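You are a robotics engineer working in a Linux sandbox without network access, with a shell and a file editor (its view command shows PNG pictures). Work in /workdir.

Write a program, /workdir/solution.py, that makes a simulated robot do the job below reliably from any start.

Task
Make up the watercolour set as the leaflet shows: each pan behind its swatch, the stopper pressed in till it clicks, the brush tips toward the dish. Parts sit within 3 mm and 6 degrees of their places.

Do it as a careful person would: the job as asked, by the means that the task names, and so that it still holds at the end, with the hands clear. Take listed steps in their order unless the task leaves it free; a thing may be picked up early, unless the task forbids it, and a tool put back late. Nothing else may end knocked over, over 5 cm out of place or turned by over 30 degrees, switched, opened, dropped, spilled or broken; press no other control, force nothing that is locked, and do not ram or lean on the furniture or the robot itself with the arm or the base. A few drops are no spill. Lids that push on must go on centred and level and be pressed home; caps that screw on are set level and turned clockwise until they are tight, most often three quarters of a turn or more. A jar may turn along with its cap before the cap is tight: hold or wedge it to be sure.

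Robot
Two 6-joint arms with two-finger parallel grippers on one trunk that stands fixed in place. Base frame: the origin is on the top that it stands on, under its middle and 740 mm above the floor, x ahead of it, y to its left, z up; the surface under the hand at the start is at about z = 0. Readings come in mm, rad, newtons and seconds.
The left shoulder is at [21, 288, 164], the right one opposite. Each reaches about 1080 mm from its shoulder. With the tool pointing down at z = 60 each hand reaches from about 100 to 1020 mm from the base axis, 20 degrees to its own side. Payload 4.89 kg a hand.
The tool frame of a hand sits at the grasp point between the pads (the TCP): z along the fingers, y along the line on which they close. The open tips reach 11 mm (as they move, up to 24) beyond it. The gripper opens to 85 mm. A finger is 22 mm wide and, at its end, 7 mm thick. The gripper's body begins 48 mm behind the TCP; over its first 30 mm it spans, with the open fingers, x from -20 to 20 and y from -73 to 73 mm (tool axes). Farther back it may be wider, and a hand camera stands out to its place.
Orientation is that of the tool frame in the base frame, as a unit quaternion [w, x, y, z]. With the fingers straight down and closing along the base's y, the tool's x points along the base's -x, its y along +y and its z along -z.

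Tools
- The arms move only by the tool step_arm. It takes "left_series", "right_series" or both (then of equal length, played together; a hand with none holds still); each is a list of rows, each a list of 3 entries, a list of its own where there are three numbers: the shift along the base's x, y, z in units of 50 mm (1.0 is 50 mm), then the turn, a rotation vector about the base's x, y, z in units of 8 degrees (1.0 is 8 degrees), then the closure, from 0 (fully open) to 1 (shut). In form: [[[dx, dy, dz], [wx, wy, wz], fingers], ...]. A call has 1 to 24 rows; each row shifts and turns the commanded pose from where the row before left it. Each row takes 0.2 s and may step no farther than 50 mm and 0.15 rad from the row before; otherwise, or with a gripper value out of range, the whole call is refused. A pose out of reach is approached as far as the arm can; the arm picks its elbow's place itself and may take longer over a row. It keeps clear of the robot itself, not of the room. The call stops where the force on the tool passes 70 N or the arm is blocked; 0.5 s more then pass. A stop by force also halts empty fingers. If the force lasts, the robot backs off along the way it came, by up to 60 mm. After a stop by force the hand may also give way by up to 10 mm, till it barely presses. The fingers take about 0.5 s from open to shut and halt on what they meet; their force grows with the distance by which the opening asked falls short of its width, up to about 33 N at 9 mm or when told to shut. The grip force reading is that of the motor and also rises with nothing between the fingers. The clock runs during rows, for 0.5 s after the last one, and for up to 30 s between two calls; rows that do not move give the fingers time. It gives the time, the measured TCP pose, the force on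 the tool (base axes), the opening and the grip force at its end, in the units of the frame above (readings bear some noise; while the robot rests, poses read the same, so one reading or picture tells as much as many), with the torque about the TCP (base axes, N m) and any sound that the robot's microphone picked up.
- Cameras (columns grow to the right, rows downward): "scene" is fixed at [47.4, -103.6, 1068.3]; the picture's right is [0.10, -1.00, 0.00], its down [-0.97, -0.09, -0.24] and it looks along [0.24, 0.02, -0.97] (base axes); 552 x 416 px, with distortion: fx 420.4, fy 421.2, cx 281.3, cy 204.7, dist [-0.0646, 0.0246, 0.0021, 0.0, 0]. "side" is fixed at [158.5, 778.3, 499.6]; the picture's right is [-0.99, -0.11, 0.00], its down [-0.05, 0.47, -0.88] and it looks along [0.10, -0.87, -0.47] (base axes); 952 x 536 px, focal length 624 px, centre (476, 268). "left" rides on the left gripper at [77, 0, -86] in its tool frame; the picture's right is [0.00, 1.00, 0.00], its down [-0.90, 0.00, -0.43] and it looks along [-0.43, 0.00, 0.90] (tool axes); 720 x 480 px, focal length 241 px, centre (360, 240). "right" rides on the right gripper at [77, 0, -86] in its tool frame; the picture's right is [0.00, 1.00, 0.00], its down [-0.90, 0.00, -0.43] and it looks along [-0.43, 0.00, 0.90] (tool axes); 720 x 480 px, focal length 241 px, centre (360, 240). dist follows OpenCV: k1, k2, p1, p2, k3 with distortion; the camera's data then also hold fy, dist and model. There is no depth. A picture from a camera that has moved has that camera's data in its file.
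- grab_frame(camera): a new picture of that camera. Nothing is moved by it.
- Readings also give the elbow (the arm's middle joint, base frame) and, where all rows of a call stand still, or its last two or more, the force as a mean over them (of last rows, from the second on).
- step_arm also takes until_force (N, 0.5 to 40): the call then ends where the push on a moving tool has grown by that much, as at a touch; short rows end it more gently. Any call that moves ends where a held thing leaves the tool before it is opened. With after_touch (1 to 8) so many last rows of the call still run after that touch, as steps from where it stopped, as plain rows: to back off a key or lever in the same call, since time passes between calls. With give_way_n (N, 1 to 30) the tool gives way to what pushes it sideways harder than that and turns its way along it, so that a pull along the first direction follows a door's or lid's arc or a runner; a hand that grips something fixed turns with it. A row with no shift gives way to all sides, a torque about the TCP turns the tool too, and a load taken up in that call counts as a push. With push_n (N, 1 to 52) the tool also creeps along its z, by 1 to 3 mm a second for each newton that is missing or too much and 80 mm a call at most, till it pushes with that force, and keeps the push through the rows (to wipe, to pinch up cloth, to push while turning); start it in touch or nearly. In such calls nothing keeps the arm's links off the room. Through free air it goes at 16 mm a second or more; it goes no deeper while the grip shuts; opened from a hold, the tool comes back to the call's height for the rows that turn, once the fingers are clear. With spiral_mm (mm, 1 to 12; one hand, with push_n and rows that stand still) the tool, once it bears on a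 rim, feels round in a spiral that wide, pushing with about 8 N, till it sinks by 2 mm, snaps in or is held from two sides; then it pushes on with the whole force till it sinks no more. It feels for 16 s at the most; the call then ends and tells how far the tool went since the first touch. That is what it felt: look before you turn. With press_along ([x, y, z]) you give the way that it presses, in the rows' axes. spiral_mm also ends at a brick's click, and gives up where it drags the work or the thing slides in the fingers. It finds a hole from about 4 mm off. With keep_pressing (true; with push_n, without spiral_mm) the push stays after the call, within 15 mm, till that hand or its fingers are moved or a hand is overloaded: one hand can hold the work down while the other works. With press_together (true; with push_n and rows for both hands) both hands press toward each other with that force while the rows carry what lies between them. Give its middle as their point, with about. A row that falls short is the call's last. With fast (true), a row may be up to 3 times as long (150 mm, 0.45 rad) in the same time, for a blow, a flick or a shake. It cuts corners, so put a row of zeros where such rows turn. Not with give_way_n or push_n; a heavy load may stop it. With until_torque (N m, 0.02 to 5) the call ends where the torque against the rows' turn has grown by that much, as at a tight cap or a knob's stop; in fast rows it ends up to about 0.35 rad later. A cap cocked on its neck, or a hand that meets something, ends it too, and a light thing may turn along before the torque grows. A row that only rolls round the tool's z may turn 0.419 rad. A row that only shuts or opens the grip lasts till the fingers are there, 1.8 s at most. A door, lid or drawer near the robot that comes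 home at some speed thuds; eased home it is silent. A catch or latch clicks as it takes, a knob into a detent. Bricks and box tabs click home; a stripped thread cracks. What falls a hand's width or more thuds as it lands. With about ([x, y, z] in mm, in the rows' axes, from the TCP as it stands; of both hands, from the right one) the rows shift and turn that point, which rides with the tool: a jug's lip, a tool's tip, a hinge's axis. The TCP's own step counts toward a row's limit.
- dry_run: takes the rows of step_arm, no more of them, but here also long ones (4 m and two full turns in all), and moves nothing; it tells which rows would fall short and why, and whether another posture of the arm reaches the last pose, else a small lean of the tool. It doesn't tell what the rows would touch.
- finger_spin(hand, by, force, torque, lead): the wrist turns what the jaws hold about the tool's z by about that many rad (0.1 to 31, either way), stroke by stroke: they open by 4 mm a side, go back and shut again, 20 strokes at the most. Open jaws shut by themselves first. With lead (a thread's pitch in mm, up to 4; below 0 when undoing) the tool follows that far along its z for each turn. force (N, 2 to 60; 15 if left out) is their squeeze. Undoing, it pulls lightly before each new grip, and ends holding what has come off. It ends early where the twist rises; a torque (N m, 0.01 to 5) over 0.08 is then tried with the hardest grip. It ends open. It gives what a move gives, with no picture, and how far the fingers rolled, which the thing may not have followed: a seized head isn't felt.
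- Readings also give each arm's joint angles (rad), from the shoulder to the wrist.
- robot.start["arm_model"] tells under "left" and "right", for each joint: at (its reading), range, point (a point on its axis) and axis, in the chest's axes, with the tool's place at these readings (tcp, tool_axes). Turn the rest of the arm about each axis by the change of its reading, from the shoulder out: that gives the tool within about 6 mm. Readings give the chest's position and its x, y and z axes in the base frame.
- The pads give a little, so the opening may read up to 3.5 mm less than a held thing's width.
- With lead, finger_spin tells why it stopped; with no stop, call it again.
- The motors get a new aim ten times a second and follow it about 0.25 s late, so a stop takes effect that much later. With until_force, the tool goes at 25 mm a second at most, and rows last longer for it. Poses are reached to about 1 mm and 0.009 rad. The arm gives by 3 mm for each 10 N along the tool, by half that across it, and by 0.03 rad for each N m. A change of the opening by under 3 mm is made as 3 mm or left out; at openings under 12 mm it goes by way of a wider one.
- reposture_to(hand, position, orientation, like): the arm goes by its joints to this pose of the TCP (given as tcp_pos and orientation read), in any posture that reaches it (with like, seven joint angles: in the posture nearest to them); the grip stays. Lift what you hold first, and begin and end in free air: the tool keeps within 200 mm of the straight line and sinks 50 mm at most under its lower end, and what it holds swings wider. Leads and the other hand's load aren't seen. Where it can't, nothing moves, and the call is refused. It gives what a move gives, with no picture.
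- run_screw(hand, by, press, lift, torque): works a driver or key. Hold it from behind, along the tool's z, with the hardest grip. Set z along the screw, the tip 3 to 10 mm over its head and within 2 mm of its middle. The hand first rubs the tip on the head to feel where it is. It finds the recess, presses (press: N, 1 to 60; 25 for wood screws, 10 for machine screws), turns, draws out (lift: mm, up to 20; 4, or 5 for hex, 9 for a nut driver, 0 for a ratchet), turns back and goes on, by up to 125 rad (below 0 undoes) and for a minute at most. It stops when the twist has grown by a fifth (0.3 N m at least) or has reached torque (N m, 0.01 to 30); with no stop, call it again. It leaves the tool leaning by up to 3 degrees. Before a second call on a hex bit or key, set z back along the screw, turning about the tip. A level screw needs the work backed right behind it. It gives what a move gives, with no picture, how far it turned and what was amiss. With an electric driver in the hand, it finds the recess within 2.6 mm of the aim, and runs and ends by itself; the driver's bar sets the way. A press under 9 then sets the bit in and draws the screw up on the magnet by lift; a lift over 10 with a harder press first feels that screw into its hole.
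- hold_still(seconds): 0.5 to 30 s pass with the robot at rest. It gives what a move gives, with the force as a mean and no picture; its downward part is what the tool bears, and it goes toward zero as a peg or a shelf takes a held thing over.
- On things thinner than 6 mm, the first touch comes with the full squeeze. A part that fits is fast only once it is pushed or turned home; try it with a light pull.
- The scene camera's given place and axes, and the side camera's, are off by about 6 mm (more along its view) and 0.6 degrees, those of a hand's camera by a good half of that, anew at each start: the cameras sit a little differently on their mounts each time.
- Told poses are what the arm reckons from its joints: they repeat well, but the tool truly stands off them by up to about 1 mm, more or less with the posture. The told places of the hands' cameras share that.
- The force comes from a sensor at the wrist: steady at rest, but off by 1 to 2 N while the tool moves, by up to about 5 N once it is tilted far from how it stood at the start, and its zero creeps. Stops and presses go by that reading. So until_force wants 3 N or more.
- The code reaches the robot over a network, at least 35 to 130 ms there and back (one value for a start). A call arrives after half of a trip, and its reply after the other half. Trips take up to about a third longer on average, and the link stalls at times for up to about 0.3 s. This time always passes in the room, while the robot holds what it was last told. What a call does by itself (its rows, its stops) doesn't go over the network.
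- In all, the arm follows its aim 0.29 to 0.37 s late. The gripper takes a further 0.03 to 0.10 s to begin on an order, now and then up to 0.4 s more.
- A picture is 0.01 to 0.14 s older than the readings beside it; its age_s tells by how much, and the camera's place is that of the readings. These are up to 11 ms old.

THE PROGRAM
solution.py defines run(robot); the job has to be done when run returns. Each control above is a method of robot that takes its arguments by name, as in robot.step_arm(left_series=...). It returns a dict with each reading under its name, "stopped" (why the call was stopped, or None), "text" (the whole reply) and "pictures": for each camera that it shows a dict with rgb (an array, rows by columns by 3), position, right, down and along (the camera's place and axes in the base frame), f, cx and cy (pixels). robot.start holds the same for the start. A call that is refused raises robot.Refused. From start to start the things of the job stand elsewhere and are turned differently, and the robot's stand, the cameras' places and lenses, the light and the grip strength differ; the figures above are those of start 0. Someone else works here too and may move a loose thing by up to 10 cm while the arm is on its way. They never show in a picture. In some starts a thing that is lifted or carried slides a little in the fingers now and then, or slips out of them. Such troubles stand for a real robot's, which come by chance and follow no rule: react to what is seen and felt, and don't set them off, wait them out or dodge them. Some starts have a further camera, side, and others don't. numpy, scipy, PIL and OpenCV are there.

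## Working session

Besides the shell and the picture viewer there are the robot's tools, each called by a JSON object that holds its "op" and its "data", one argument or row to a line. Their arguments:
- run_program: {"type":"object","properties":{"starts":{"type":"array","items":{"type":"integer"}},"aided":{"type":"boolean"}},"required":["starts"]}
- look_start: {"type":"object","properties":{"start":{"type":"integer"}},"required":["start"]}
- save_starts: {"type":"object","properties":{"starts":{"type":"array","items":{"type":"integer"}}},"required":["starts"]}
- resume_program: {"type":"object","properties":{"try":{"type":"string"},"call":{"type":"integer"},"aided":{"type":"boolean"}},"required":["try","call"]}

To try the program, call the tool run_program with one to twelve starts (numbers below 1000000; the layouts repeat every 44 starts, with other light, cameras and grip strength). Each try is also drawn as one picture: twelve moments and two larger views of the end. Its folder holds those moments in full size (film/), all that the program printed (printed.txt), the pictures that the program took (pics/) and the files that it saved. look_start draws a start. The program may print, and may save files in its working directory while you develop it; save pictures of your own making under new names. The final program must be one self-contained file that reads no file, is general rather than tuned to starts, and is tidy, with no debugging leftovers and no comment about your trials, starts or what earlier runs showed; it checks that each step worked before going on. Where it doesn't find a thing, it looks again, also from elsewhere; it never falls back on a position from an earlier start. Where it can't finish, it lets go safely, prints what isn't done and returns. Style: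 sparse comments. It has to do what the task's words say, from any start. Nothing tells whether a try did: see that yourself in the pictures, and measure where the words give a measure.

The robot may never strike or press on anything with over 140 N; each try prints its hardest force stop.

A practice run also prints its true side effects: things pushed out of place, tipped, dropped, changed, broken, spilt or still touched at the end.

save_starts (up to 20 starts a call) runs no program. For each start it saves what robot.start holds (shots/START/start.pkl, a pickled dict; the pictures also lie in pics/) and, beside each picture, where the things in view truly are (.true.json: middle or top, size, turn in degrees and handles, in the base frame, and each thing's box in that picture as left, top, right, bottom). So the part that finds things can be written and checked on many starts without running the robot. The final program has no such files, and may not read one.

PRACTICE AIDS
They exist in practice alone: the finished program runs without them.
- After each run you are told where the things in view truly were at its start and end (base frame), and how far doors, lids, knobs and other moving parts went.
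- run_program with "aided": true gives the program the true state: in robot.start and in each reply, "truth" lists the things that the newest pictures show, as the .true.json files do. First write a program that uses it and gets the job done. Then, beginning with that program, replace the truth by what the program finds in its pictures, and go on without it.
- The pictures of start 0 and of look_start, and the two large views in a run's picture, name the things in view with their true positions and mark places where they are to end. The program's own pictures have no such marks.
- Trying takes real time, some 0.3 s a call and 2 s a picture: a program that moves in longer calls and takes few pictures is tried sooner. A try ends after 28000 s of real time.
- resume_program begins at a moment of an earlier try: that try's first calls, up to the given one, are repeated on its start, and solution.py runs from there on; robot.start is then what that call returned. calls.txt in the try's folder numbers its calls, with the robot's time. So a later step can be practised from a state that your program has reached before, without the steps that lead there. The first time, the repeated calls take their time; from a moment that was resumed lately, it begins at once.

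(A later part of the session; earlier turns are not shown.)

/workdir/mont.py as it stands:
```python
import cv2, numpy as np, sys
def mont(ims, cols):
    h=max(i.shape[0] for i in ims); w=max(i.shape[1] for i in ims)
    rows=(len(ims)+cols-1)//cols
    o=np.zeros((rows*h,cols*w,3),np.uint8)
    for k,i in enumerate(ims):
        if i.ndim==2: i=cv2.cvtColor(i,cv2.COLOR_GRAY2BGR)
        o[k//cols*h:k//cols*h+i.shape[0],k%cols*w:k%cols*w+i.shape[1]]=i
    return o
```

View /workdir/v/m.png

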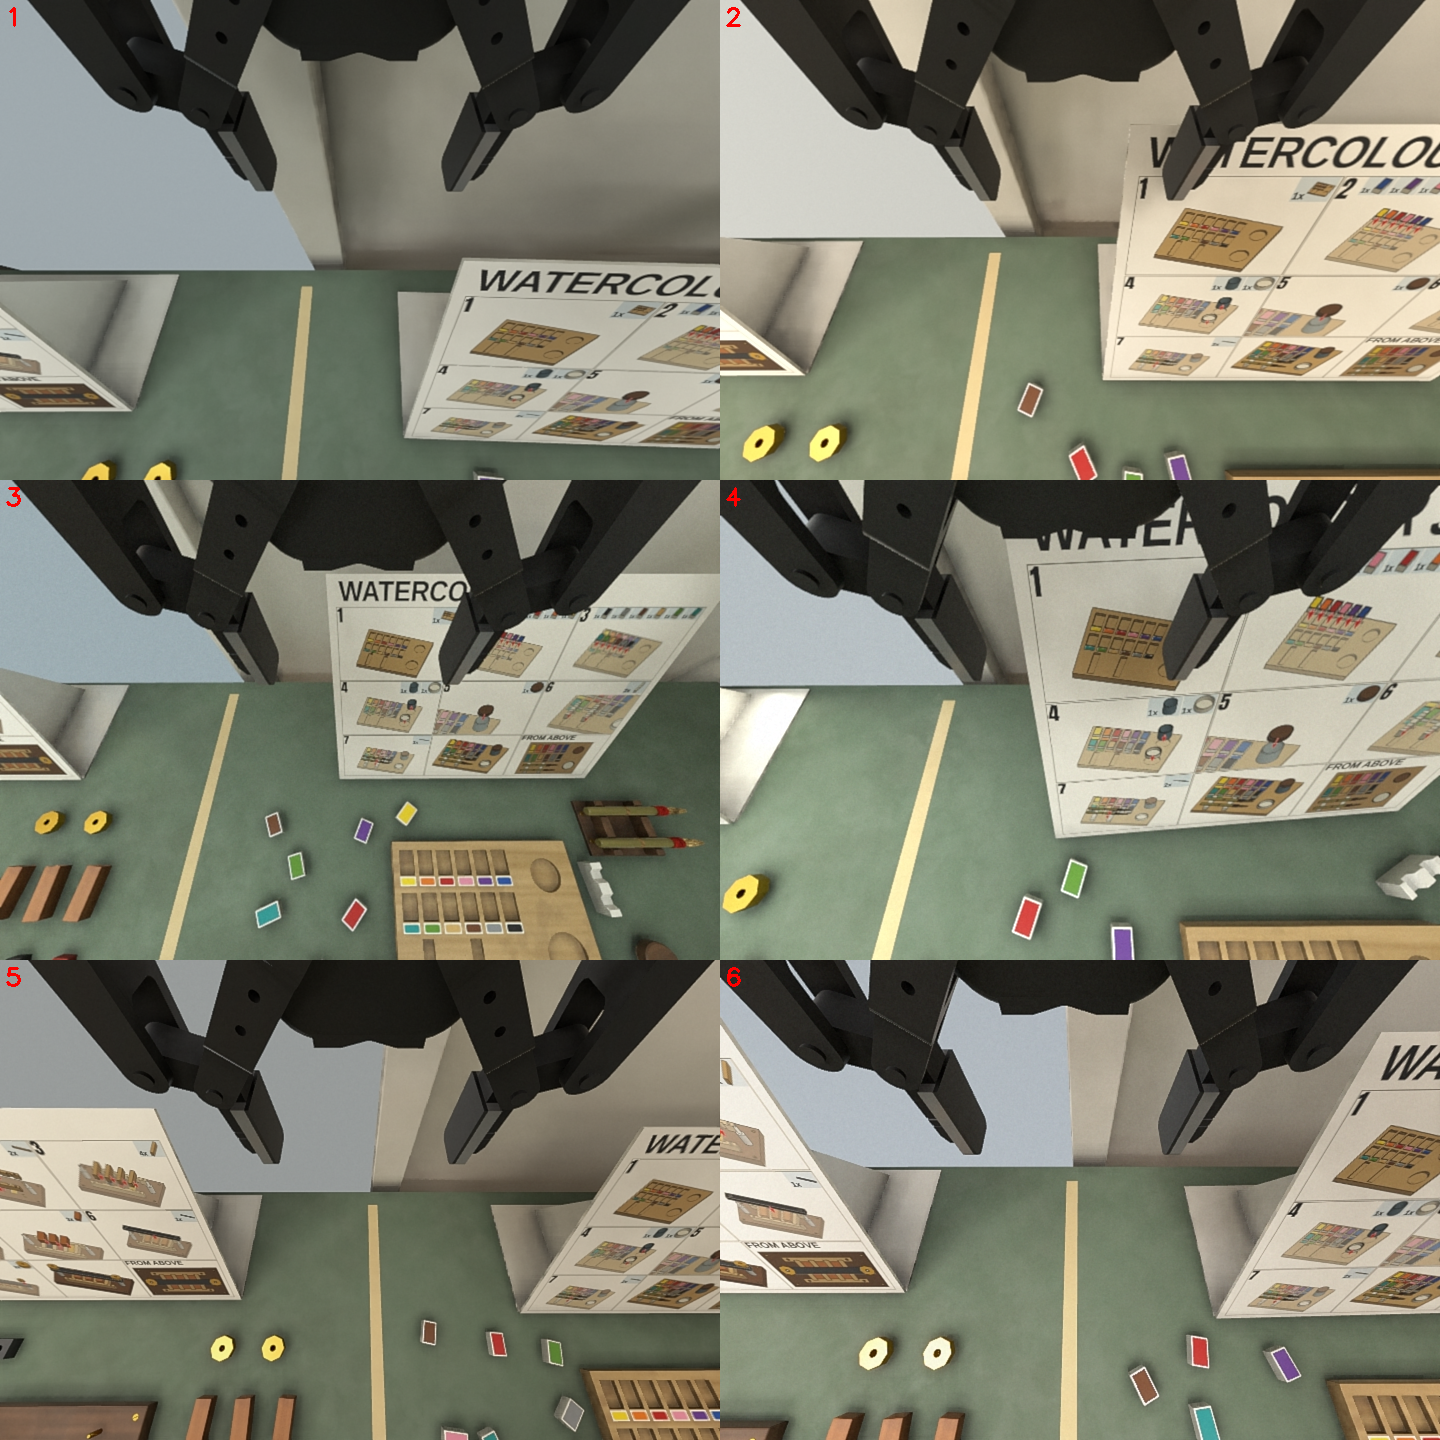

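```bash
cd /workdir; cat > geo.py <<'E'
import numpy as np, pickle, json, glob, cv2
np.set_printoptions(suppress=True,linewidth=200,precision=2)
def load(s): return pickle.load(open(f'shots/{s}/start.pkl','rb'))
def truth(s):
    T={}
    for f in glob.glob(f'shots/{s}/pics/*.true.json'):
        for t in json.load(open(f))['things']: T[t['name']]=t
    return T
def ray(p,u,v):
    if 'dist' in p:
        K=np.array([[p['f'],0,p['cx']],[0,p.get('fy',p['f']),p['cy']],[0,0,1.]])
        x,y=cv2.undistortPoints(np.array([[[u,v]]],float),K,np.array(p['dist'],float))[0,0]
    else: x,y=(u-p['cx'])/p['f'],(v-p['cy'])/p['f']
    d=np.array(p['right'])*x+np.array(p['down'])*y+np.array(p['along'])
    return np.array(p['position'],float),d/np.linalg.norm(d)
def tri(rs):
    A=0;b=0
    for o,d in rs:
        M=np.eye(3)-np.outer(d,d);A=A+M;b=b+M@o
    return np.linalg.solve(A,b)
def onz(p,u,v,z=0):
    o,d=ray(p,u,v); return o+d*(z-o[2])/d[2]
E
python3 -c "
from geo import *
P=load(0)['pictures']
print('TL',tri([ray(P['side'],114,204),ray(P['left'],523,308),ray(P['scene'],150,41)]))
print('TR',tri([ray(P['side'],237,100),ray(P['right'],437,418),ray(P['scene'],336,38)]))
print('BL',tri([ray(P['side'],305,396),ray(P['left'],421,96),ray(P['scene'],175,153)]))
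print('BR',tri([ray(P['left'],141,147),ray(P['right'],385,165),ray(P['scene'],331,143)]))
for u,v in [(228,167),(324,173),(320,243),(219,235)]: print(onz(P['scene'],u,v,12))
print(onz(P['scene'],240,293,0),onz(P['scene'],235,335,0))
for s in range(32):
    T=truth(s); print(s,[(n[:5],T[n]['centre'][:2]) for n in ['mixing dish','water pot','brush rest','small cane brush']])
"
```

```text
TL [582.97 244.49 263.71]
TR [ 639.03 -167.19  264.45]
BL [427.09 220.12   7.49]
BR [ 493.3  -192.73    6.11]
[394.72  71.79  12.  ]
[ 402.41 -182.65   12.  ]
[ 216.15 -185.79   12.  ]
[211.89  71.61  12.  ]
[73.79  2.47  0.  ] [-27.55   2.91   0.  ]
0 [('mixin', [236.0, -353.0]), ('water', [250.0, -463.0]), ('brush', [260.0, -232.0]), ('small', [393.0, -302.0])]
1 [('mixin', [91.0, -235.0]), ('water', [34.0, -155.0]), ('brush', [118.0, 65.0]), ('small', [343.0, -252.0])]
2 [('mixin', [205.0, -269.0]), ('water', [187.0, -21.0]), ('brush', [160.0, -102.0]), ('small', [443.0, -252.0])]
3 [('mixin', [217.0, -323.0]), ('water', [219.0, -217.0]), ('brush', [350.0, -367.0]), ('small', [443.0, -252.0])]
4 [('mixin', [210.0, -251.0]), ('water', [193.0, 41.0]), ('brush', [487.0, -128.0]), ('small', [443.0, -252.0])]
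5 [('mixin', [176.0, -235.0]), ('water', [257.0, -366.0]), ('brush', [323.0, -156.0]), ('small', [393.0, -202.0])]
6 [('mixin', [348.0, -146.0]), ('water', [196.0, 49.0]), ('brush', [112.0, -236.0]), ('small', [443.0, -202.0])]
7 [('mixin', [175.0, -215.0]), ('water', [367.0, -215.0]), ('brush', [475.0, -54.0]), ('small', [443.0, -252.0])]
8 [('mixin', [240.0, -290.0]), ('water', [306.0, -368.0]), ('brush', [92.0, -27.0]), ('small', [393.0, -202.0])]
9 [('mixin', [243.0, -327.0]), ('water', [189.0, -403.0]), ('brush', [467.0, -443.0]), ('small', [443.0, -302.0])]
10 [('mixin', [148.0, -291.0]), ('water', [177.0, 4.0]), ('brush', [211.0, -226.0]), ('small', [443.0, -252.0])]
11 [('mixin', [151.0, -285.0]), ('water', [87.0, 31.0]), ('brush', [178.0, -398.0]), ('small', [393.0, -252.0])]
12 [('mixin', [145.0, -209.0]), ('water', [190.0, -386.0]), ('brush', [302.0, -205.0]), ('small', [443.0, -252.0])]
13 [('mixin', [226.0, -292.0]), ('water', [194.0, 64.0]), ('brush', [196.0, -63.0]), ('small', [443.0, -252.0])]
14 [('mixin', [179.0, -338.0]), ('water', [110.0, 167.0]), ('brush', [16.0, -136.0]), ('small', [343.0, -252.0])]
15 [('mixin', [111.0, -159.0]), ('water', [559.0, -169.0]), ('brush', [242.0, -174.0]), ('small', [393.0, -202.0])]
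16 [('mixin', [239.0, -373.0]), ('water', [198.0, -94.0]), ('brush', [324.0, -308.0]), ('small', [443.0, -352.0])]
17 [('mixin', [148.0, -302.0]), ('water', [46.0, -182.0]), ('brush', [213.0, -99.0]), ('small', [443.0, -352.0])]
18 [('mixin', [262.0, -266.0]), ('water', [196.0, -11.0]), ('brush', [262.0, -118.0]), ('small', [443.0, -202.0])]
19 [('mixin', [164.0, -314.0]), ('water', [160.0, 77.0]), ('brush', [71.0, -303.0]), ('small', [393.0, -252.0])]
20 [('mixin', [243.0, -399.0]), ('water', [336.0, -481.0]), ('brush', [196.0, -460.0]), ('small', [393.0, -302.0])]
21 [('mixin', [294.0, -290.0]), ('water', [204.0, -395.0]), ('brush', [178.0, 92.0]), ('small', [443.0, -252.0])]
22 [('mixin', [219.0, -268.0]), ('water', [61.0, -159.0]), ('brush', [87.0, 50.0]), ('small', [343.0, -302.0])]
23 [('mixin', [194.0, -242.0]), ('water', [297.0, -179.0]), ('brush', [160.0, -162.0]), ('small', [443.0, -252.0])]
24 [('mixin', [223.0, -274.0]), ('water', [174.0, -41.0]), ('brush', [255.0, -128.0]), ('small', [443.0, -202.0])]
25 [('mixin', [188.0, -342.0]), ('water', [352.0, -468.0]), ('brush', [576.0, -351.0]), ('small', [393.0, -302.0])]
26 [('mixin', [232.0, -353.0]), ('water', [93.0, -213.0]), ('brush', [101.0, -76.0]), ('small', [393.0, -302.0])]
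27 [('mixin', [217.0, -285.0]), ('water', [147.0, -50.0]), ('brush', [338.0, -317.0]), ('small', [443.0, -352.0])]
28 [('mixin', [277.0, -341.0]), ('water', [169.0, -237.0]), ('brush', [304.0, -204.0]), ('small', [443.0, -252.0])]
29 [('mixin', [194.0, -280.0]), ('water', [432.0, -395.0]), ('brush', [180.0, 69.0]), ('small', [443.0, -252.0])]
30 [('mixin', [384.0, -197.0]), ('water', [191.0, 93.0]), ('brush', [491.0, 109.0]), ('small', [443.0, -202.0])]
31 [('mixin', [220.0, -287.0]), ('water', [533.0, -386.0]), ('brush', [177.0, -32.0]), ('small', [443.0, -252.0])]
```

```bash
cd /workdir; cat > explib.py <<'E'
import numpy as np, cv2, pickle, time
from scipy.spatial.transform import Rotation as Rot
np.set_printoptions(suppress=True,linewidth=200,precision=2)
DOWN=Rot.from_quat([0,1,0,0])
def ori(yaw=0,pitch=0):
    # pitch>0: fingers lean toward the tool's -x
    return Rot.from_euler('z',yaw,degrees=True)*Rot.from_euler('y',-pitch,degrees=True)*DOWN
class Bot:
    def __init__(s,robot):
        s.r=robot; s.st=robot.start; s.grip={'left':0.,'right':0.}; s.n=0; s.shots=[]
    def pose(s,h):
        q=s.st[h+'_orientation']; return np.array(s.st[h+'_tcp_pos'],float),Rot.from_quat([q[1],q[2],q[3],q[0]])
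    def call(s,**k):
        t=time.time(); s.st=s.r.step_arm(**k)
        if s.st['stopped']: print('STOP',s.st['stopped'])
        return s.st
    def move(s,h,p=None,R=None,g=None,step=40,hold=0,**k):
        p0,R0=s.pose(h)
        p=p0 if p is None else np.array(p,float); R=R0 if R is None else R
        if g is not None: s.grip[h]=g
        d=p-p0; w=(R*R0.inv()).as_rotvec()
        n=max(1,int(np.ceil(max(np.linalg.norm(d)/step,np.linalg.norm(w)/0.14))))
        rows=[[list(d/n/50),list(np.degrees(w)/n/8),s.grip[h]] for _ in range(n)]+[[[0,0,0],[0,0,0],s.grip[h]]]*hold
        for i in range(0,len(rows),24): s.call(**{h+'_series':rows[i:i+24]},**k)
        p1,R1=s.pose(h)
        print(h,'to',p,'err',p1-p,np.degrees((R1*R.inv()).as_rotvec()),'t',s.st['t'],'pics',list(s.st.get('pictures',{})),'F',s.st[h+'_contact_force'],'open',s.st[h+'_opening'],s.st[h+'_grip_force'])
        return s.st
    def cam_to(s,h,c,yaw=0,pitch=0,**k):
        R=ori(yaw,pitch); return s.move(h,np.array(c,float)-R.apply([77,0,-86]),R,**k)
    def shot(s,h,name):
        r=s.r.grab_frame(camera=h); p=dict(r['pictures'][h]); p['reading']={k:v for k,v in r.items() if k!='pictures'}
        pickle.dump(p,open(name+'.pkl','wb')); return p
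E
cat > exp1.py <<'E'
def run(robot):
    b=Bot(robot)
    print([m for m in dir(robot) if not m.startswith('_')])
    b.move('left',[400,250,330],ori(),hold=2)
    print(b.st['text'])
    b.move('right',[380,-150,330],ori(),hold=2)
    b.shot('left','L0'); b.shot('right','R0')
    TL=np.array([583,244.5,263.7]);TR=np.array([639,-167,264.5]);BL=np.array([427,220,7.5]);BR=np.array([493,-192.7,6])
    n=np.array([-0.84,-0.13,0.52])
    def pt(a,c): return (TL*(1-a)+TR*a)*(1-c)+(BL*(1-a)+BR*a)*c
    b.move('left',[330,400,330],ori())
    k=0
    for c in [0.2,0.5,0.75]:
        for a in ([0.8,0.5,0.2] if c!=0.5 else [0.2,0.5,0.8]):
            b.cam_to('right',pt(a,c)+n*150,8.5,33,hold=2); b.shot('right',f'leaf{k}'); k+=1
    b.cam_to('right',pt(0.5,0.5)+n*260,8.5,33,hold=2); b.shot('right',f'leaf{k}')
    b.cam_to('right',[300,-55,300],0,-25.5,hold=2); b.shot('right','tray0')
    b.cam_to('right',[300,-55,170],0,-25.5,hold=2); b.shot('right','tray1')
    b.cam_to('right',[240,-55,160],0,0,hold=2); b.shot('right','tray2')
    b.cam_to('right',[280,-300,300],0,-25.5,hold=2); b.shot('right','parts0')
    b.cam_to('right',[260,-330,170],0,-25.5,hold=2); b.shot('right','parts1')
    b.cam_to('right',[380,-290,170],0,-25.5,hold=2); b.shot('right','parts2')
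    b.cam_to('right',[250,-330,150],0,0,hold=2); b.shot('right','parts3')
    b.cam_to('right',[200,-330,110],0,30,hold=2); b.shot('right','parts4')
    b.move('right',[380,-300,300],ori(),hold=2)
    b.cam_to('left',[280,220,300],0,-25.5,hold=2); b.shot('left','pans0')
    b.cam_to('left',[280,180,170],0,-25.5,hold=2); b.shot('left','pans1')
    print(b.st['text'])
E
cat explib.py exp1.py > solution.py
```

```text
(no output)
```

{"op": "run_program", "data": {
  "starts": [0],
  "aided": true
}}

```text
start 0: the program ran to its end; ended at 52 s after 46 calls; force stops 0; side effects: none; picture: runs/003_start0/film.png
truly, at the start (base frame, mm): yellow paint pan middle [303.0, 108.0, 8.0], turned -90.0 degrees; orange paint pan middle [125.0, 102.0, 8.0], turned -122.0 degrees; red paint pan middle [378.0, 218.0, 8.0], turned -89.0 degrees; pink paint pan middle [309.0, 328.0, 8.0], turned -88.0 degrees; purple paint pan middle [343.0, 125.0, 8.0], turned -180.0 degrees; blue paint pan middle [359.0, 334.0, 8.0], turned -121.0 degrees; teal paint pan middle [243.0, 168.0, 8.0], turned -89.0 degrees; green paint pan middle [371.0, 169.0, 8.0], turned -94.0 degrees; beige paint pan middle [178.0, 176.0, 8.0], turned -57.0 degrees; brown paint pan middle [246.0, 262.0, 8.0], turned -127.0 degrees; grey paint pan middle [110.0, 35.0, 8.0], turned -86.0 degrees; black paint pan middle [226.0, 114.0, 8.0], turned -68.0 degrees; mixing dish middle [236.0, -353.0, 9.0], turned -178.0 degrees; water pot middle [250.0, -463.0, 21.0], turned 8.0 degrees; brush rest middle [260.0, -232.0, 12.0], turned -28.0 degrees; small cane brush middle [393.0, -302.0, 24.0], turned -90.0 degrees
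truly, at the end (base frame, mm): yellow paint pan middle [303.0, 108.0, 8.0], turned -90.0 degrees; orange paint pan middle [125.0, 102.0, 8.0], turned -122.0 degrees; red paint pan middle [378.0, 218.0, 8.0], turned -89.0 degrees; pink paint pan middle [309.0, 328.0, 8.0], turned -88.0 degrees; purple paint pan middle [343.0, 125.0, 8.0], turned -180.0 degrees; blue paint pan middle [359.0, 334.0, 8.0], turned -121.0 degrees; teal paint pan middle [243.0, 168.0, 8.0], turned -89.0 degrees; green paint pan middle [371.0, 169.0, 8.0], turned -94.0 degrees; beige paint pan middle [178.0, 176.0, 8.0], turned -57.0 degrees; brown paint pan middle [246.0, 262.0, 8.0], turned -127.0 degrees; grey paint pan middle [110.0, 35.0, 8.0], turned -86.0 degrees; black paint pan middle [226.0, 114.0, 8.0], turned -68.0 degrees; mixing dish middle [236.0, -353.0, 9.0], turned -178.0 degrees; water pot middle [250.0, -463.0, 21.0], turned 8.0 degrees; brush rest middle [260.0, -232.0, 12.0], turned -28.0 degrees; small cane brush middle [393.0, -302.0, 24.0], turned -90.0 degrees
 0.36 -0.29 -0.6 ] [0.3  0.52 0.45] t 22.8 pics [] F [0.9, 0.0, 0.8] open 85.2 0.0
right to [462.89 140.61 119.18] err [-0.99 -0.11 -0.08] [-0.22 -0.11 -0.07] t 24.9 pics [] F [0.4, 0.1, 0.7] open 85.2 0.0
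right to [427.29   8.87 240.44] err [0.91 0.63 0.56] [-0.22 -0.11 -0.07] t 27.2 pics [] F [0.6, 1.2, 0.8] open 85.2 0.1
right to [332.48 -55.   189.23] err [-0.88 -0.7  -0.63] [ 0.04  0.04 -0.36] t 30.2 pics [] F [1.2, 0.3, 0.2] open 85.2 0.2
right to [332.48 -55.    59.23] err [ 0.12 -0.4   0.47] [-0.06 -0.21  0.25] t 32.3 pics [] F [0.8, 0.1, 0.1] open 85.2 0.1
right to [317. -55.  74.] err [0.1 0.6 1. ] [0.34 0.23 0.  ] t 34.4 pics [] F [0.6, 0.0, 0.1] open 85.2 0.0
right to [ 312.48 -300.    189.23] err [-0.48 -0.2  -1.13] [-0.11 -0.09  0.03] t 37.1 pics [] F [0.9, 0.6, 0.4] open 85.2 0.1
right to [ 292.48 -330.     59.23] err [ 0.12 -0.6  -0.03] [-0.11 -0.09  0.03] t 39.2 pics [] F [0.7, 0.4, 0.5] open 85.2 0.1
right to [ 412.48 -290.     59.23] err [-0.08  0.9   0.47] [-0.11 -0.09  0.03] t 41.3 pics [] F [0.3, 0.3, 0.1] open 85.2 0.1
right to [ 327. -330.   64.] err [ 0.7 -0.1  0.1] [0.46 0.23 0.  ] t 43.4 pics [] F [0.1, 0.6, 0.2] open 85.2 0.1
right to [ 309.68 -330.     74.02] err [11.22 -0.6  -6.52] [-0.03 19.22  0.11] t 44.8 pics [] F [0.6, 0.4, -0.1] open 85.2 0.1
right to [ 380. -300.  300.] err [-0.5  1.4 -0.3] [-0.11  0.    0.  ] t 47.5 pics [] F [0.3, 0.1, -0.2] open 85.2 0.1
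left to [312.48 220.   189.23] err [0.12 0.6  0.37] [ 0.2  -0.09 -0.16] t 49.9 pics [] F [0.5, -0.1, -0.2] open 85.2 0.1
left to [312.48 180.    59.23] err [ 0.32  0.   -0.13] [-0.17  0.27  0.27] t 52.0 pics [] F [0.2, 0.2, 1.0] open 85.2 0.0
t: 52.0
left_tcp_pos: [312.8, 180.0, 59.1]
left_orientation: [-0.223, -0.002, 0.975, -0.002]
left_contact_force: [0.2, 0.2, 1.0]
left_mean force: [0.73, -0.48, -0.08]
left_moment: [-0.02, -0.03, 0.02]
left_opening: 85.2
left_grip_force: 0.0
left_joint angles: [0.272, 0.077, 0.0, 2.248, 1.894, 1.45, 0.25]
left_elbow: [90.0, 404.1, 587.9]
right_tcp_pos: [379.4, -298.8, 299.6]
right_orientation: [0.0, 0.0, 1.0, -0.001]
right_contact_force: [0.1, -0.2, -0.2]
right_mean force: [0.05, 0.11, -0.05]
right_moment: [0.02, 0.02, 0.0]
right_opening: 85.2
right_grip_force: 0.1
right_joint angles: [-0.04, -0.431, 0.0, 2.025, 1.593, 1.573, -0.038]
right_elbow: [-117.0, -406.0, 550.0]
left joints allow a turn about the tool's z of: [3.316, -2.793]
chest position: [0.0, 0.1, 163.8]
chest axes: [[1.0, 0.0, 0.0], [0.0, 1.0, 0.0], [0.0, 0.0, 1.0]]
```

```bash
cd /workdir; ls runs/003_start0 runs/003_start0/*/; head -c 3500 runs/003_start0/printed.txt; head -20 runs/003_start0/calls.txt
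```

```text
runs/003_start0:
L0.pkl
R0.pkl
calls.txt
film
film.png
leaf0.pkl
leaf1.pkl
leaf2.pkl
leaf3.pkl
leaf4.pkl
leaf5.pkl
leaf6.pkl
leaf7.pkl
leaf8.pkl
leaf9.pkl
pans0.pkl
pans1.pkl
parts0.pkl
parts1.pkl
parts2.pkl
parts3.pkl
parts4.pkl
pics
printed.txt
solution.py
tray0.pkl
tray1.pkl
tray2.pkl

runs/003_start0/film/:
00_0s.png
01_6s.png
02_13s.png
03_13s.png
04_19s.png
05_25s.png
06_30s.png
07_37s.png
08_43s.png
09_43s.png
10_50s.png
11_52s.png

runs/003_start0/pics/:
000_left.json
000_left.png
000_right.json
000_right.png
000_scene.json
000_scene.png
000_side.json
000_side.png
003_left.json
003_left.png
004_right.json
004_right.png
008_right.json
008_right.png
010_right.json
010_right.png
013_right.json
013_right.png
015_right.json
015_right.png
017_right.json
017_right.png
020_right.json
020_right.png
022_right.json
022_right.png
024_right.json
024_right.png
027_right.json
027_right.png
029_right.json
029_right.png
032_right.json
032_right.png
034_right.json
034_right.png
036_right.json
036_right.png
039_right.json
039_right.png
041_right.json
041_right.png
043_right.json
043_right.png
046_right.json
046_right.png
048_right.json
048_right.png
052_left.json
052_left.png
054_left.json
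054_left.png
['Refused', 'start']
left to [400. 250. 330.] err [-0.1 -0.5 -0.3] [0. 0. 0.] t 2.2 pics [] F [0.8, -0.3, 0.3] open 85.2 0.2
t: 2.2
left_tcp_pos: [399.9, 249.5, 329.7]
left_orientation: [0.0, 0.0, 1.0, 0.0]
left_contact_force: [0.8, -0.3, 0.3]
left_mean force: [-0.28, 0.32, 0.06]
left_moment: [0.05, 0.12, -0.01]
left_opening: 85.2
left_grip_force: 0.2
left_joint angles: [0.105, -0.326, 0.0, 1.883, 1.559, 1.571, 0.105]
left_elbow: [-76.1, 427.0, 566.9]
right_tcp_pos: [513.0, -226.4, 288.6]
right_orientation: [0.0, 0.0, 1.0, 0.0]
right_contact_force: [-0.1, 0.0, -0.2]
right_mean force: [0.08, -0.08, -0.09]
right_moment: [-0.01, -0.02, 0.0]
right_opening: 85.2
right_grip_force: 0.0
right_joint angles: [0.127, -0.031, 0.0, 1.752, 1.719, 1.571, 0.127]
right_elbow: [46.1, -414.9, 588.9]
left joints allow a turn about the tool's z of: [3.142, -2.967]
chest position: [0.0, 0.1, 163.8]
chest axes: [[1.0, 0.0, 0.0], [0.0, 1.0, 0.0], [0.0, 0.0, 1.0]]
right to [ 380. -150.  330.] err [-0.4 -0.6 -0.3] [0. 0. 0.] t 4.2 pics [] F [0.4, 0.0, 0.2] open 85.2 0.0
left to [330. 400. 330.] err [-0.4 -0.1  0.3] [-0.23 -0.11  0.  ] t 6.2 pics [] F [-0.5, 0.1, 0.2] open 85.2 0.0
right to [582.39 -92.82 260.54] err [-0.29  0.42 -0.04] [ 0.03  0.02 -0.12] t 8.6 pics [] F [0.4, 0.2, 0.9] open 85.2 0.0
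right to [564.99  30.7  260.44] err [0.21 0.3  0.36] [0.04 0.02 0.25] t 10.7 pics [] F [0.8, 0.2, 1.1] open 85.2 0.0
right to [547.59 154.22 260.34] err [ 0.51 -0.42 -0.04] [-0.07  0.01  0.21] t 12.8 pics [] F [0.9, 0.2, 0.8] open 85.2 0.0
right to [501.39 146.8  183.34] err [0.31 0.2  0.06] [-0.05  0.05 -0.27] t 14.8 pics [] F [1.1, 0.3, 0.9] open 85.2 0.2
right to [519.69  23.17 183.24] err [-0.79  0.13  0.06] [ 0.18 -0.08 -0.19] t 16.9 pics [] F [0.8, 1.0, 0.9] open 85.2 0.0
right to [ 537.99 -100.46  183.13] err [ 0.01 -0.04  0.47] [-0.11 -0.1  -0.04] t 19.0 pics [] F [0.8, 1.2, 0.6] open 85.2 0.1
right to [ 500.99 -106.83  118.62] err [ 0.61  0.13 -0.22] [-0.22 -0.11 -0.07] t 20.7 pics [] F [1.2, 0.5, 0.7] open 85.2 0.1
right to [481.94  16.89 118.9 ] err [ 0.36 -0.29 -0.6 ] [0.3  0.52 0.45] t 22.8 pics [] F [0.9, 0.0, 0.8] open 85.2 0.0
right to [462.89 140.61 119.18] err [-0.99 -0.11 -0.08] [-0.22 -0.11 -0.07] t 24.9 pics [] F [0.4, 0.1, 0.7] open 85.2 0.0
right to [427.29   8.87 240.44] err [0.91 0.63 0.56] [-0.22 -0.11 -0.07] t 27.2 pics [] F [0.6, 1.2, 0.8] open 85.2 0.1
right to [332.48 -55.   189.23] err [-0.88 -0.7  -0.63] [ 0.04  0.04 -0.36] t 30.2 pics [] F [1.2, 0.3, 0.2] open 85.2 0.2
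right to [332.48 -55.    59.23] err [ 0.12 -0.4   0.47] [-0.06 -0.21  0.25] t 32.3 pics [] F [0.8, 0.1, 0.1] open 85.2 0.1
right to [317. -55.  74.] err [0.1 0.6 1. ] [0.34 0.23 0.  ] t 34.4 pics [] F [0.6, 0.0, 0.1] open 85.2 0.0
right to [ 312.48 -300.    189.23] err [-0.48 -0.2  -1.13] [-0.11 -0.09  0.03] t 37.1 pics [] F [0.9, 0.6, 0.4] open 85.2 0.1
right to [ 292.48 -330.     59.23] err [ 0.12 -0.6  -0.03] [-0.11 -0.09  0.03] t 39.2 pics [] F [0.7, 0.4, 0.5] open 85.2 0.1
right to [ 412.48 -290.     59.23] err [-0.08  0.9   0.47] [-0.11 -0.09  0.03] t 41.3 pics [] F [0.3, 0.3, 0.1] open 85.2 0.1
right to [ 327. -330.   64.] err [ 0.7 -0.1  0.1] [0.46 0.23 0.  ] t 43.4 pics [] F [0.1, 0.6, 0.2] open 85.2 0.1
right to [ 309.68 -330.     74.02] err [11.22 -0.6  -6.52] [-0.03 19.22  0.11] t 44.8 pics [] F [0.6, 0.4, -0.1] open 85.2 0.1
right to [ 380. -300.  300.] err [-0.5  1.4 -0.3] [-0.11  0.    0.  ] t 47.5 pics [] F [0.3, 0.1, -0.2] open 85.2 0.1
left to [312.481 2.2 s step_arm
2 4.2 s step_arm
3 4.3 s grab_frame
4 4.4 s grab_frame
5 6.2 s step_arm
6 8.6 s step_arm
7 8.7 s grab_frame
8 10.7 s step_arm
9 10.8 s grab_frame
10 12.8 s step_arm
11 13.0 s grab_frame
12 14.8 s step_arm
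13 14.9 s grab_frame
14 16.9 s step_arm
15 17.0 s grab_frame
16 19.0 s step_arm
17 19.1 s grab_frame
18 20.7 s step_arm
19 20.8 s grab_frame
20 22.8 s step_arm
```

```bash
cd /workdir; cat > show.py <<'E'
import sys,pickle,cv2,numpy as np
from mont import mont
def L(f): return pickle.load(open(f,'rb'))
def bgr(p,rot=True):
    im=cv2.cvtColor(p['rgb'],cv2.COLOR_RGB2BGR)
    return cv2.rotate(im,cv2.ROTATE_180) if rot else im
E
python3 -c "
from show import *
D='runs/003_start0/'
def rect(p,res=0.3):
    TL=np.array([583,244.5,263.7]);TR=np.array([639,-167,264.5]);BL=np.array([427,220,7.5])
    ex=(TR-TL)/np.linalg.norm(TR-TL); ey=BL-TL; ey-=ex*(ey@ex); ey/=np.linalg.norm(ey)
    M=np.array([p['right'],p['down'],p['along']]); K=np.array([[p['f'],0,p['cx']],[0,p['f'],p['cy']],[0,0,1]])
    H=K@M@np.c_[ex*res,ey*res,TL-p['position']]
    return cv2.warpPerspective(bgr(p,False),H,(int(420/res),int(305/res)),flags=cv2.WARP_INVERSE_MAP|cv2.INTER_CUBIC)
cv2.imwrite('v/m.png',mont([bgr(L(D+f'leaf{k}.pkl')) for k in [2,1,0,3,4,5,8,7,6]],3))
"
```

```text
(no output)
```

View /workdir/v/m.png

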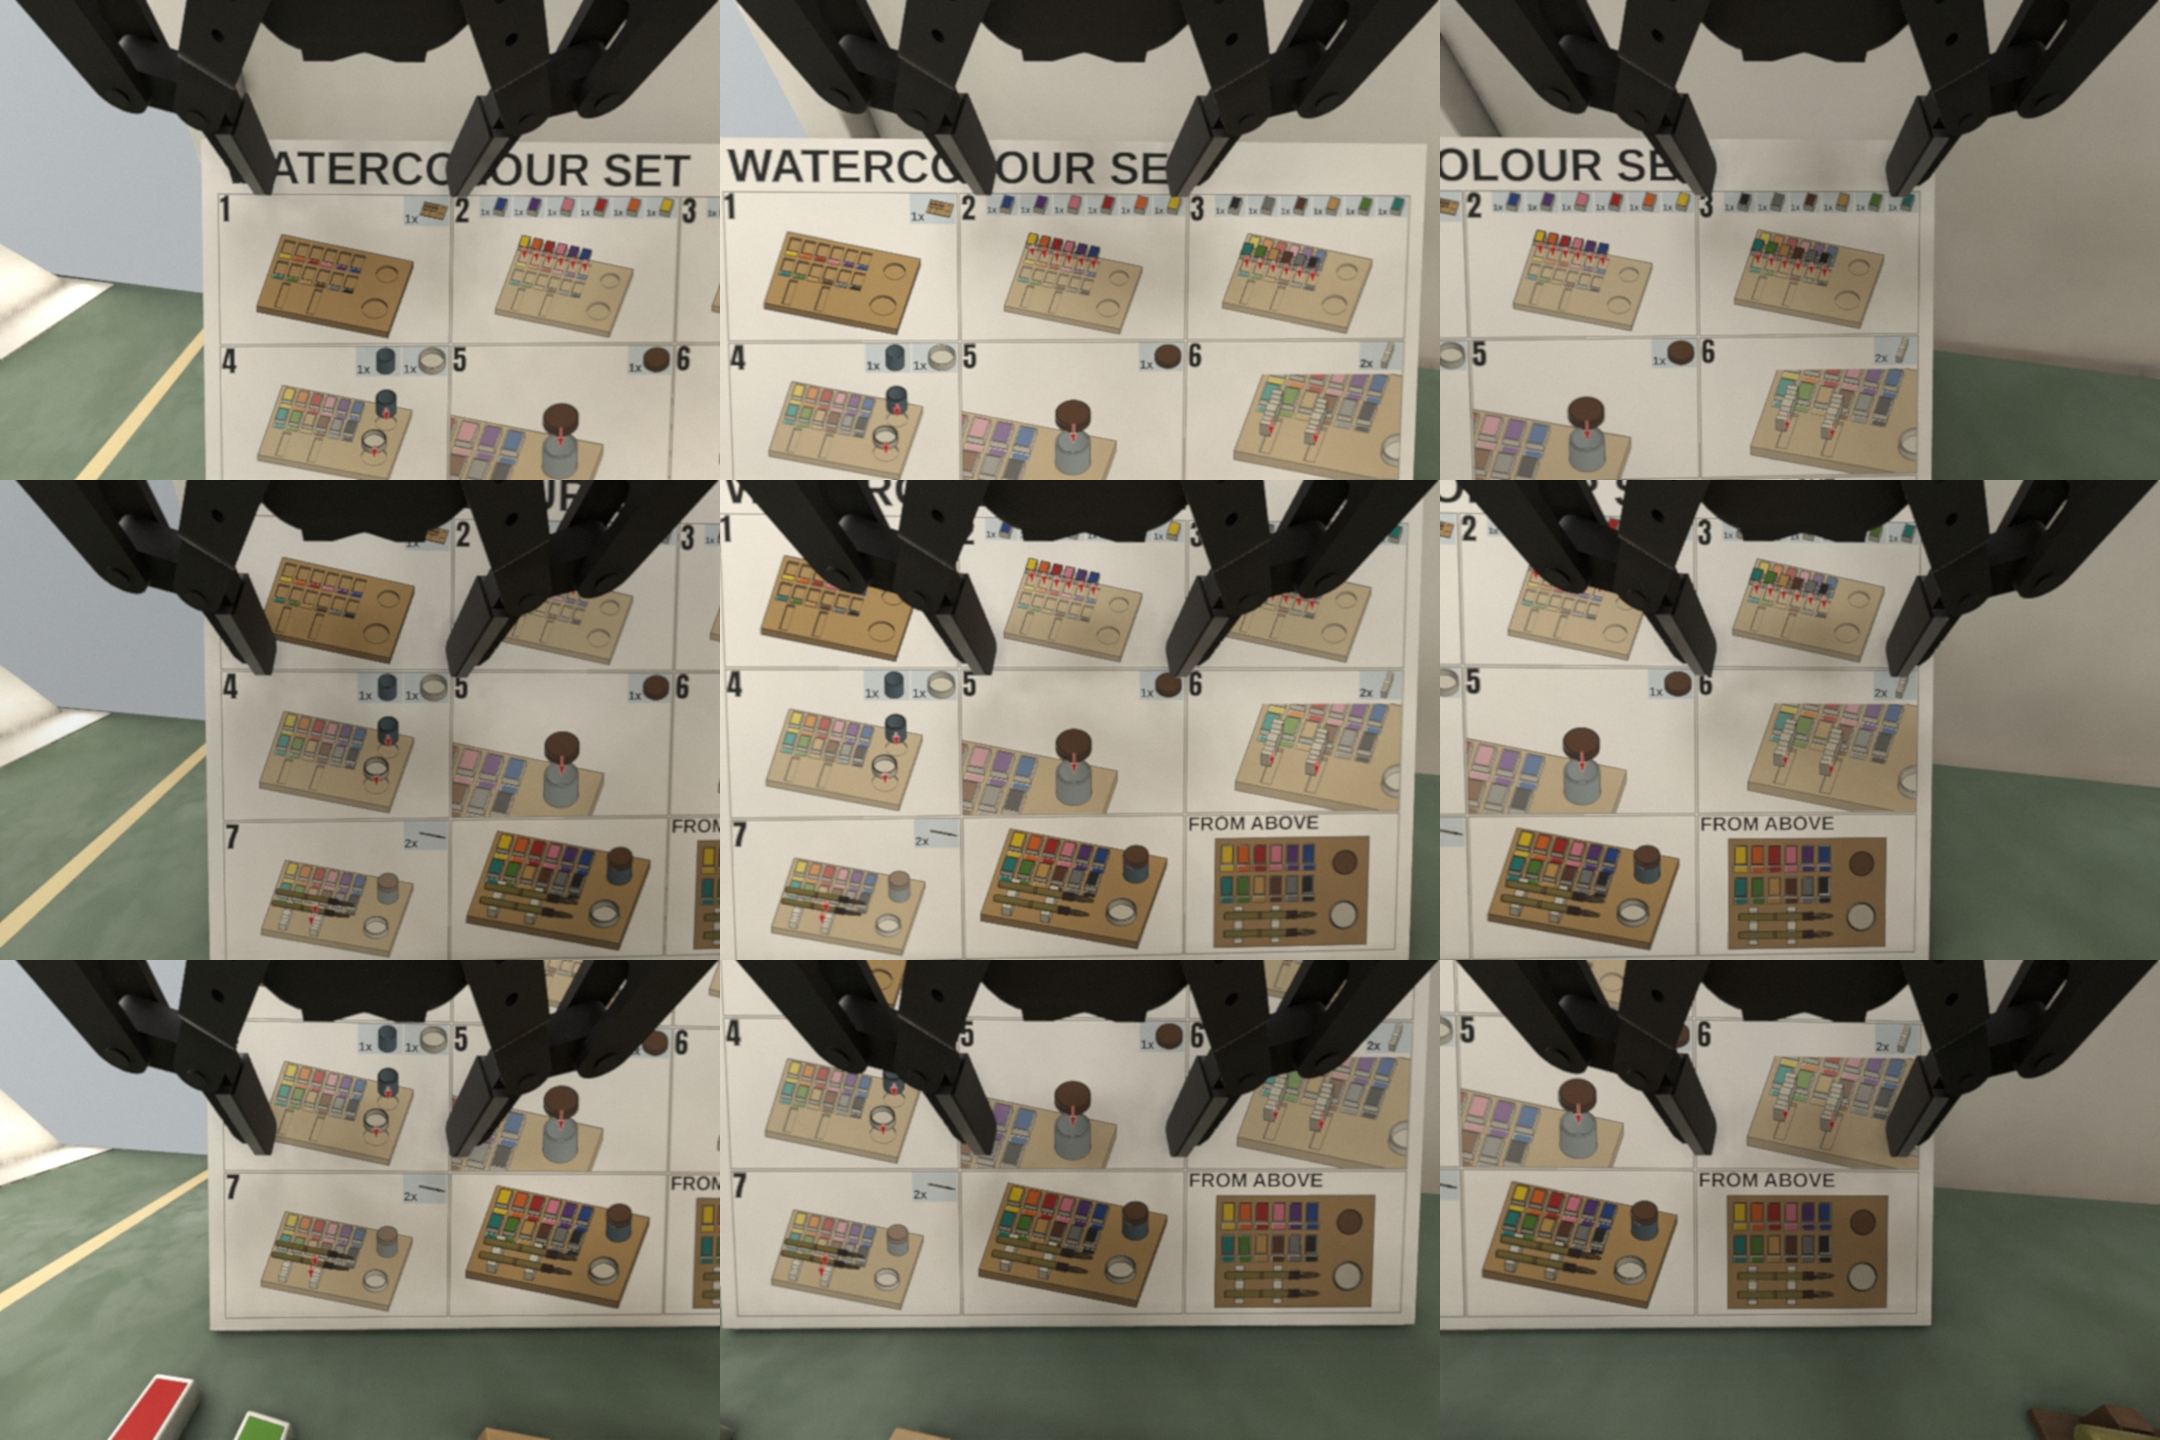

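```bash
cd /workdir; python3 -c "
from show import *
D='runs/003_start0/'
cv2.imwrite('v/m.png',mont([bgr(L(D+f'{k}.pkl')) for k in ['tray1','tray2','parts0','parts1','parts2','parts3','pans0','pans1']],2))
"
```

```text
(no output)
```

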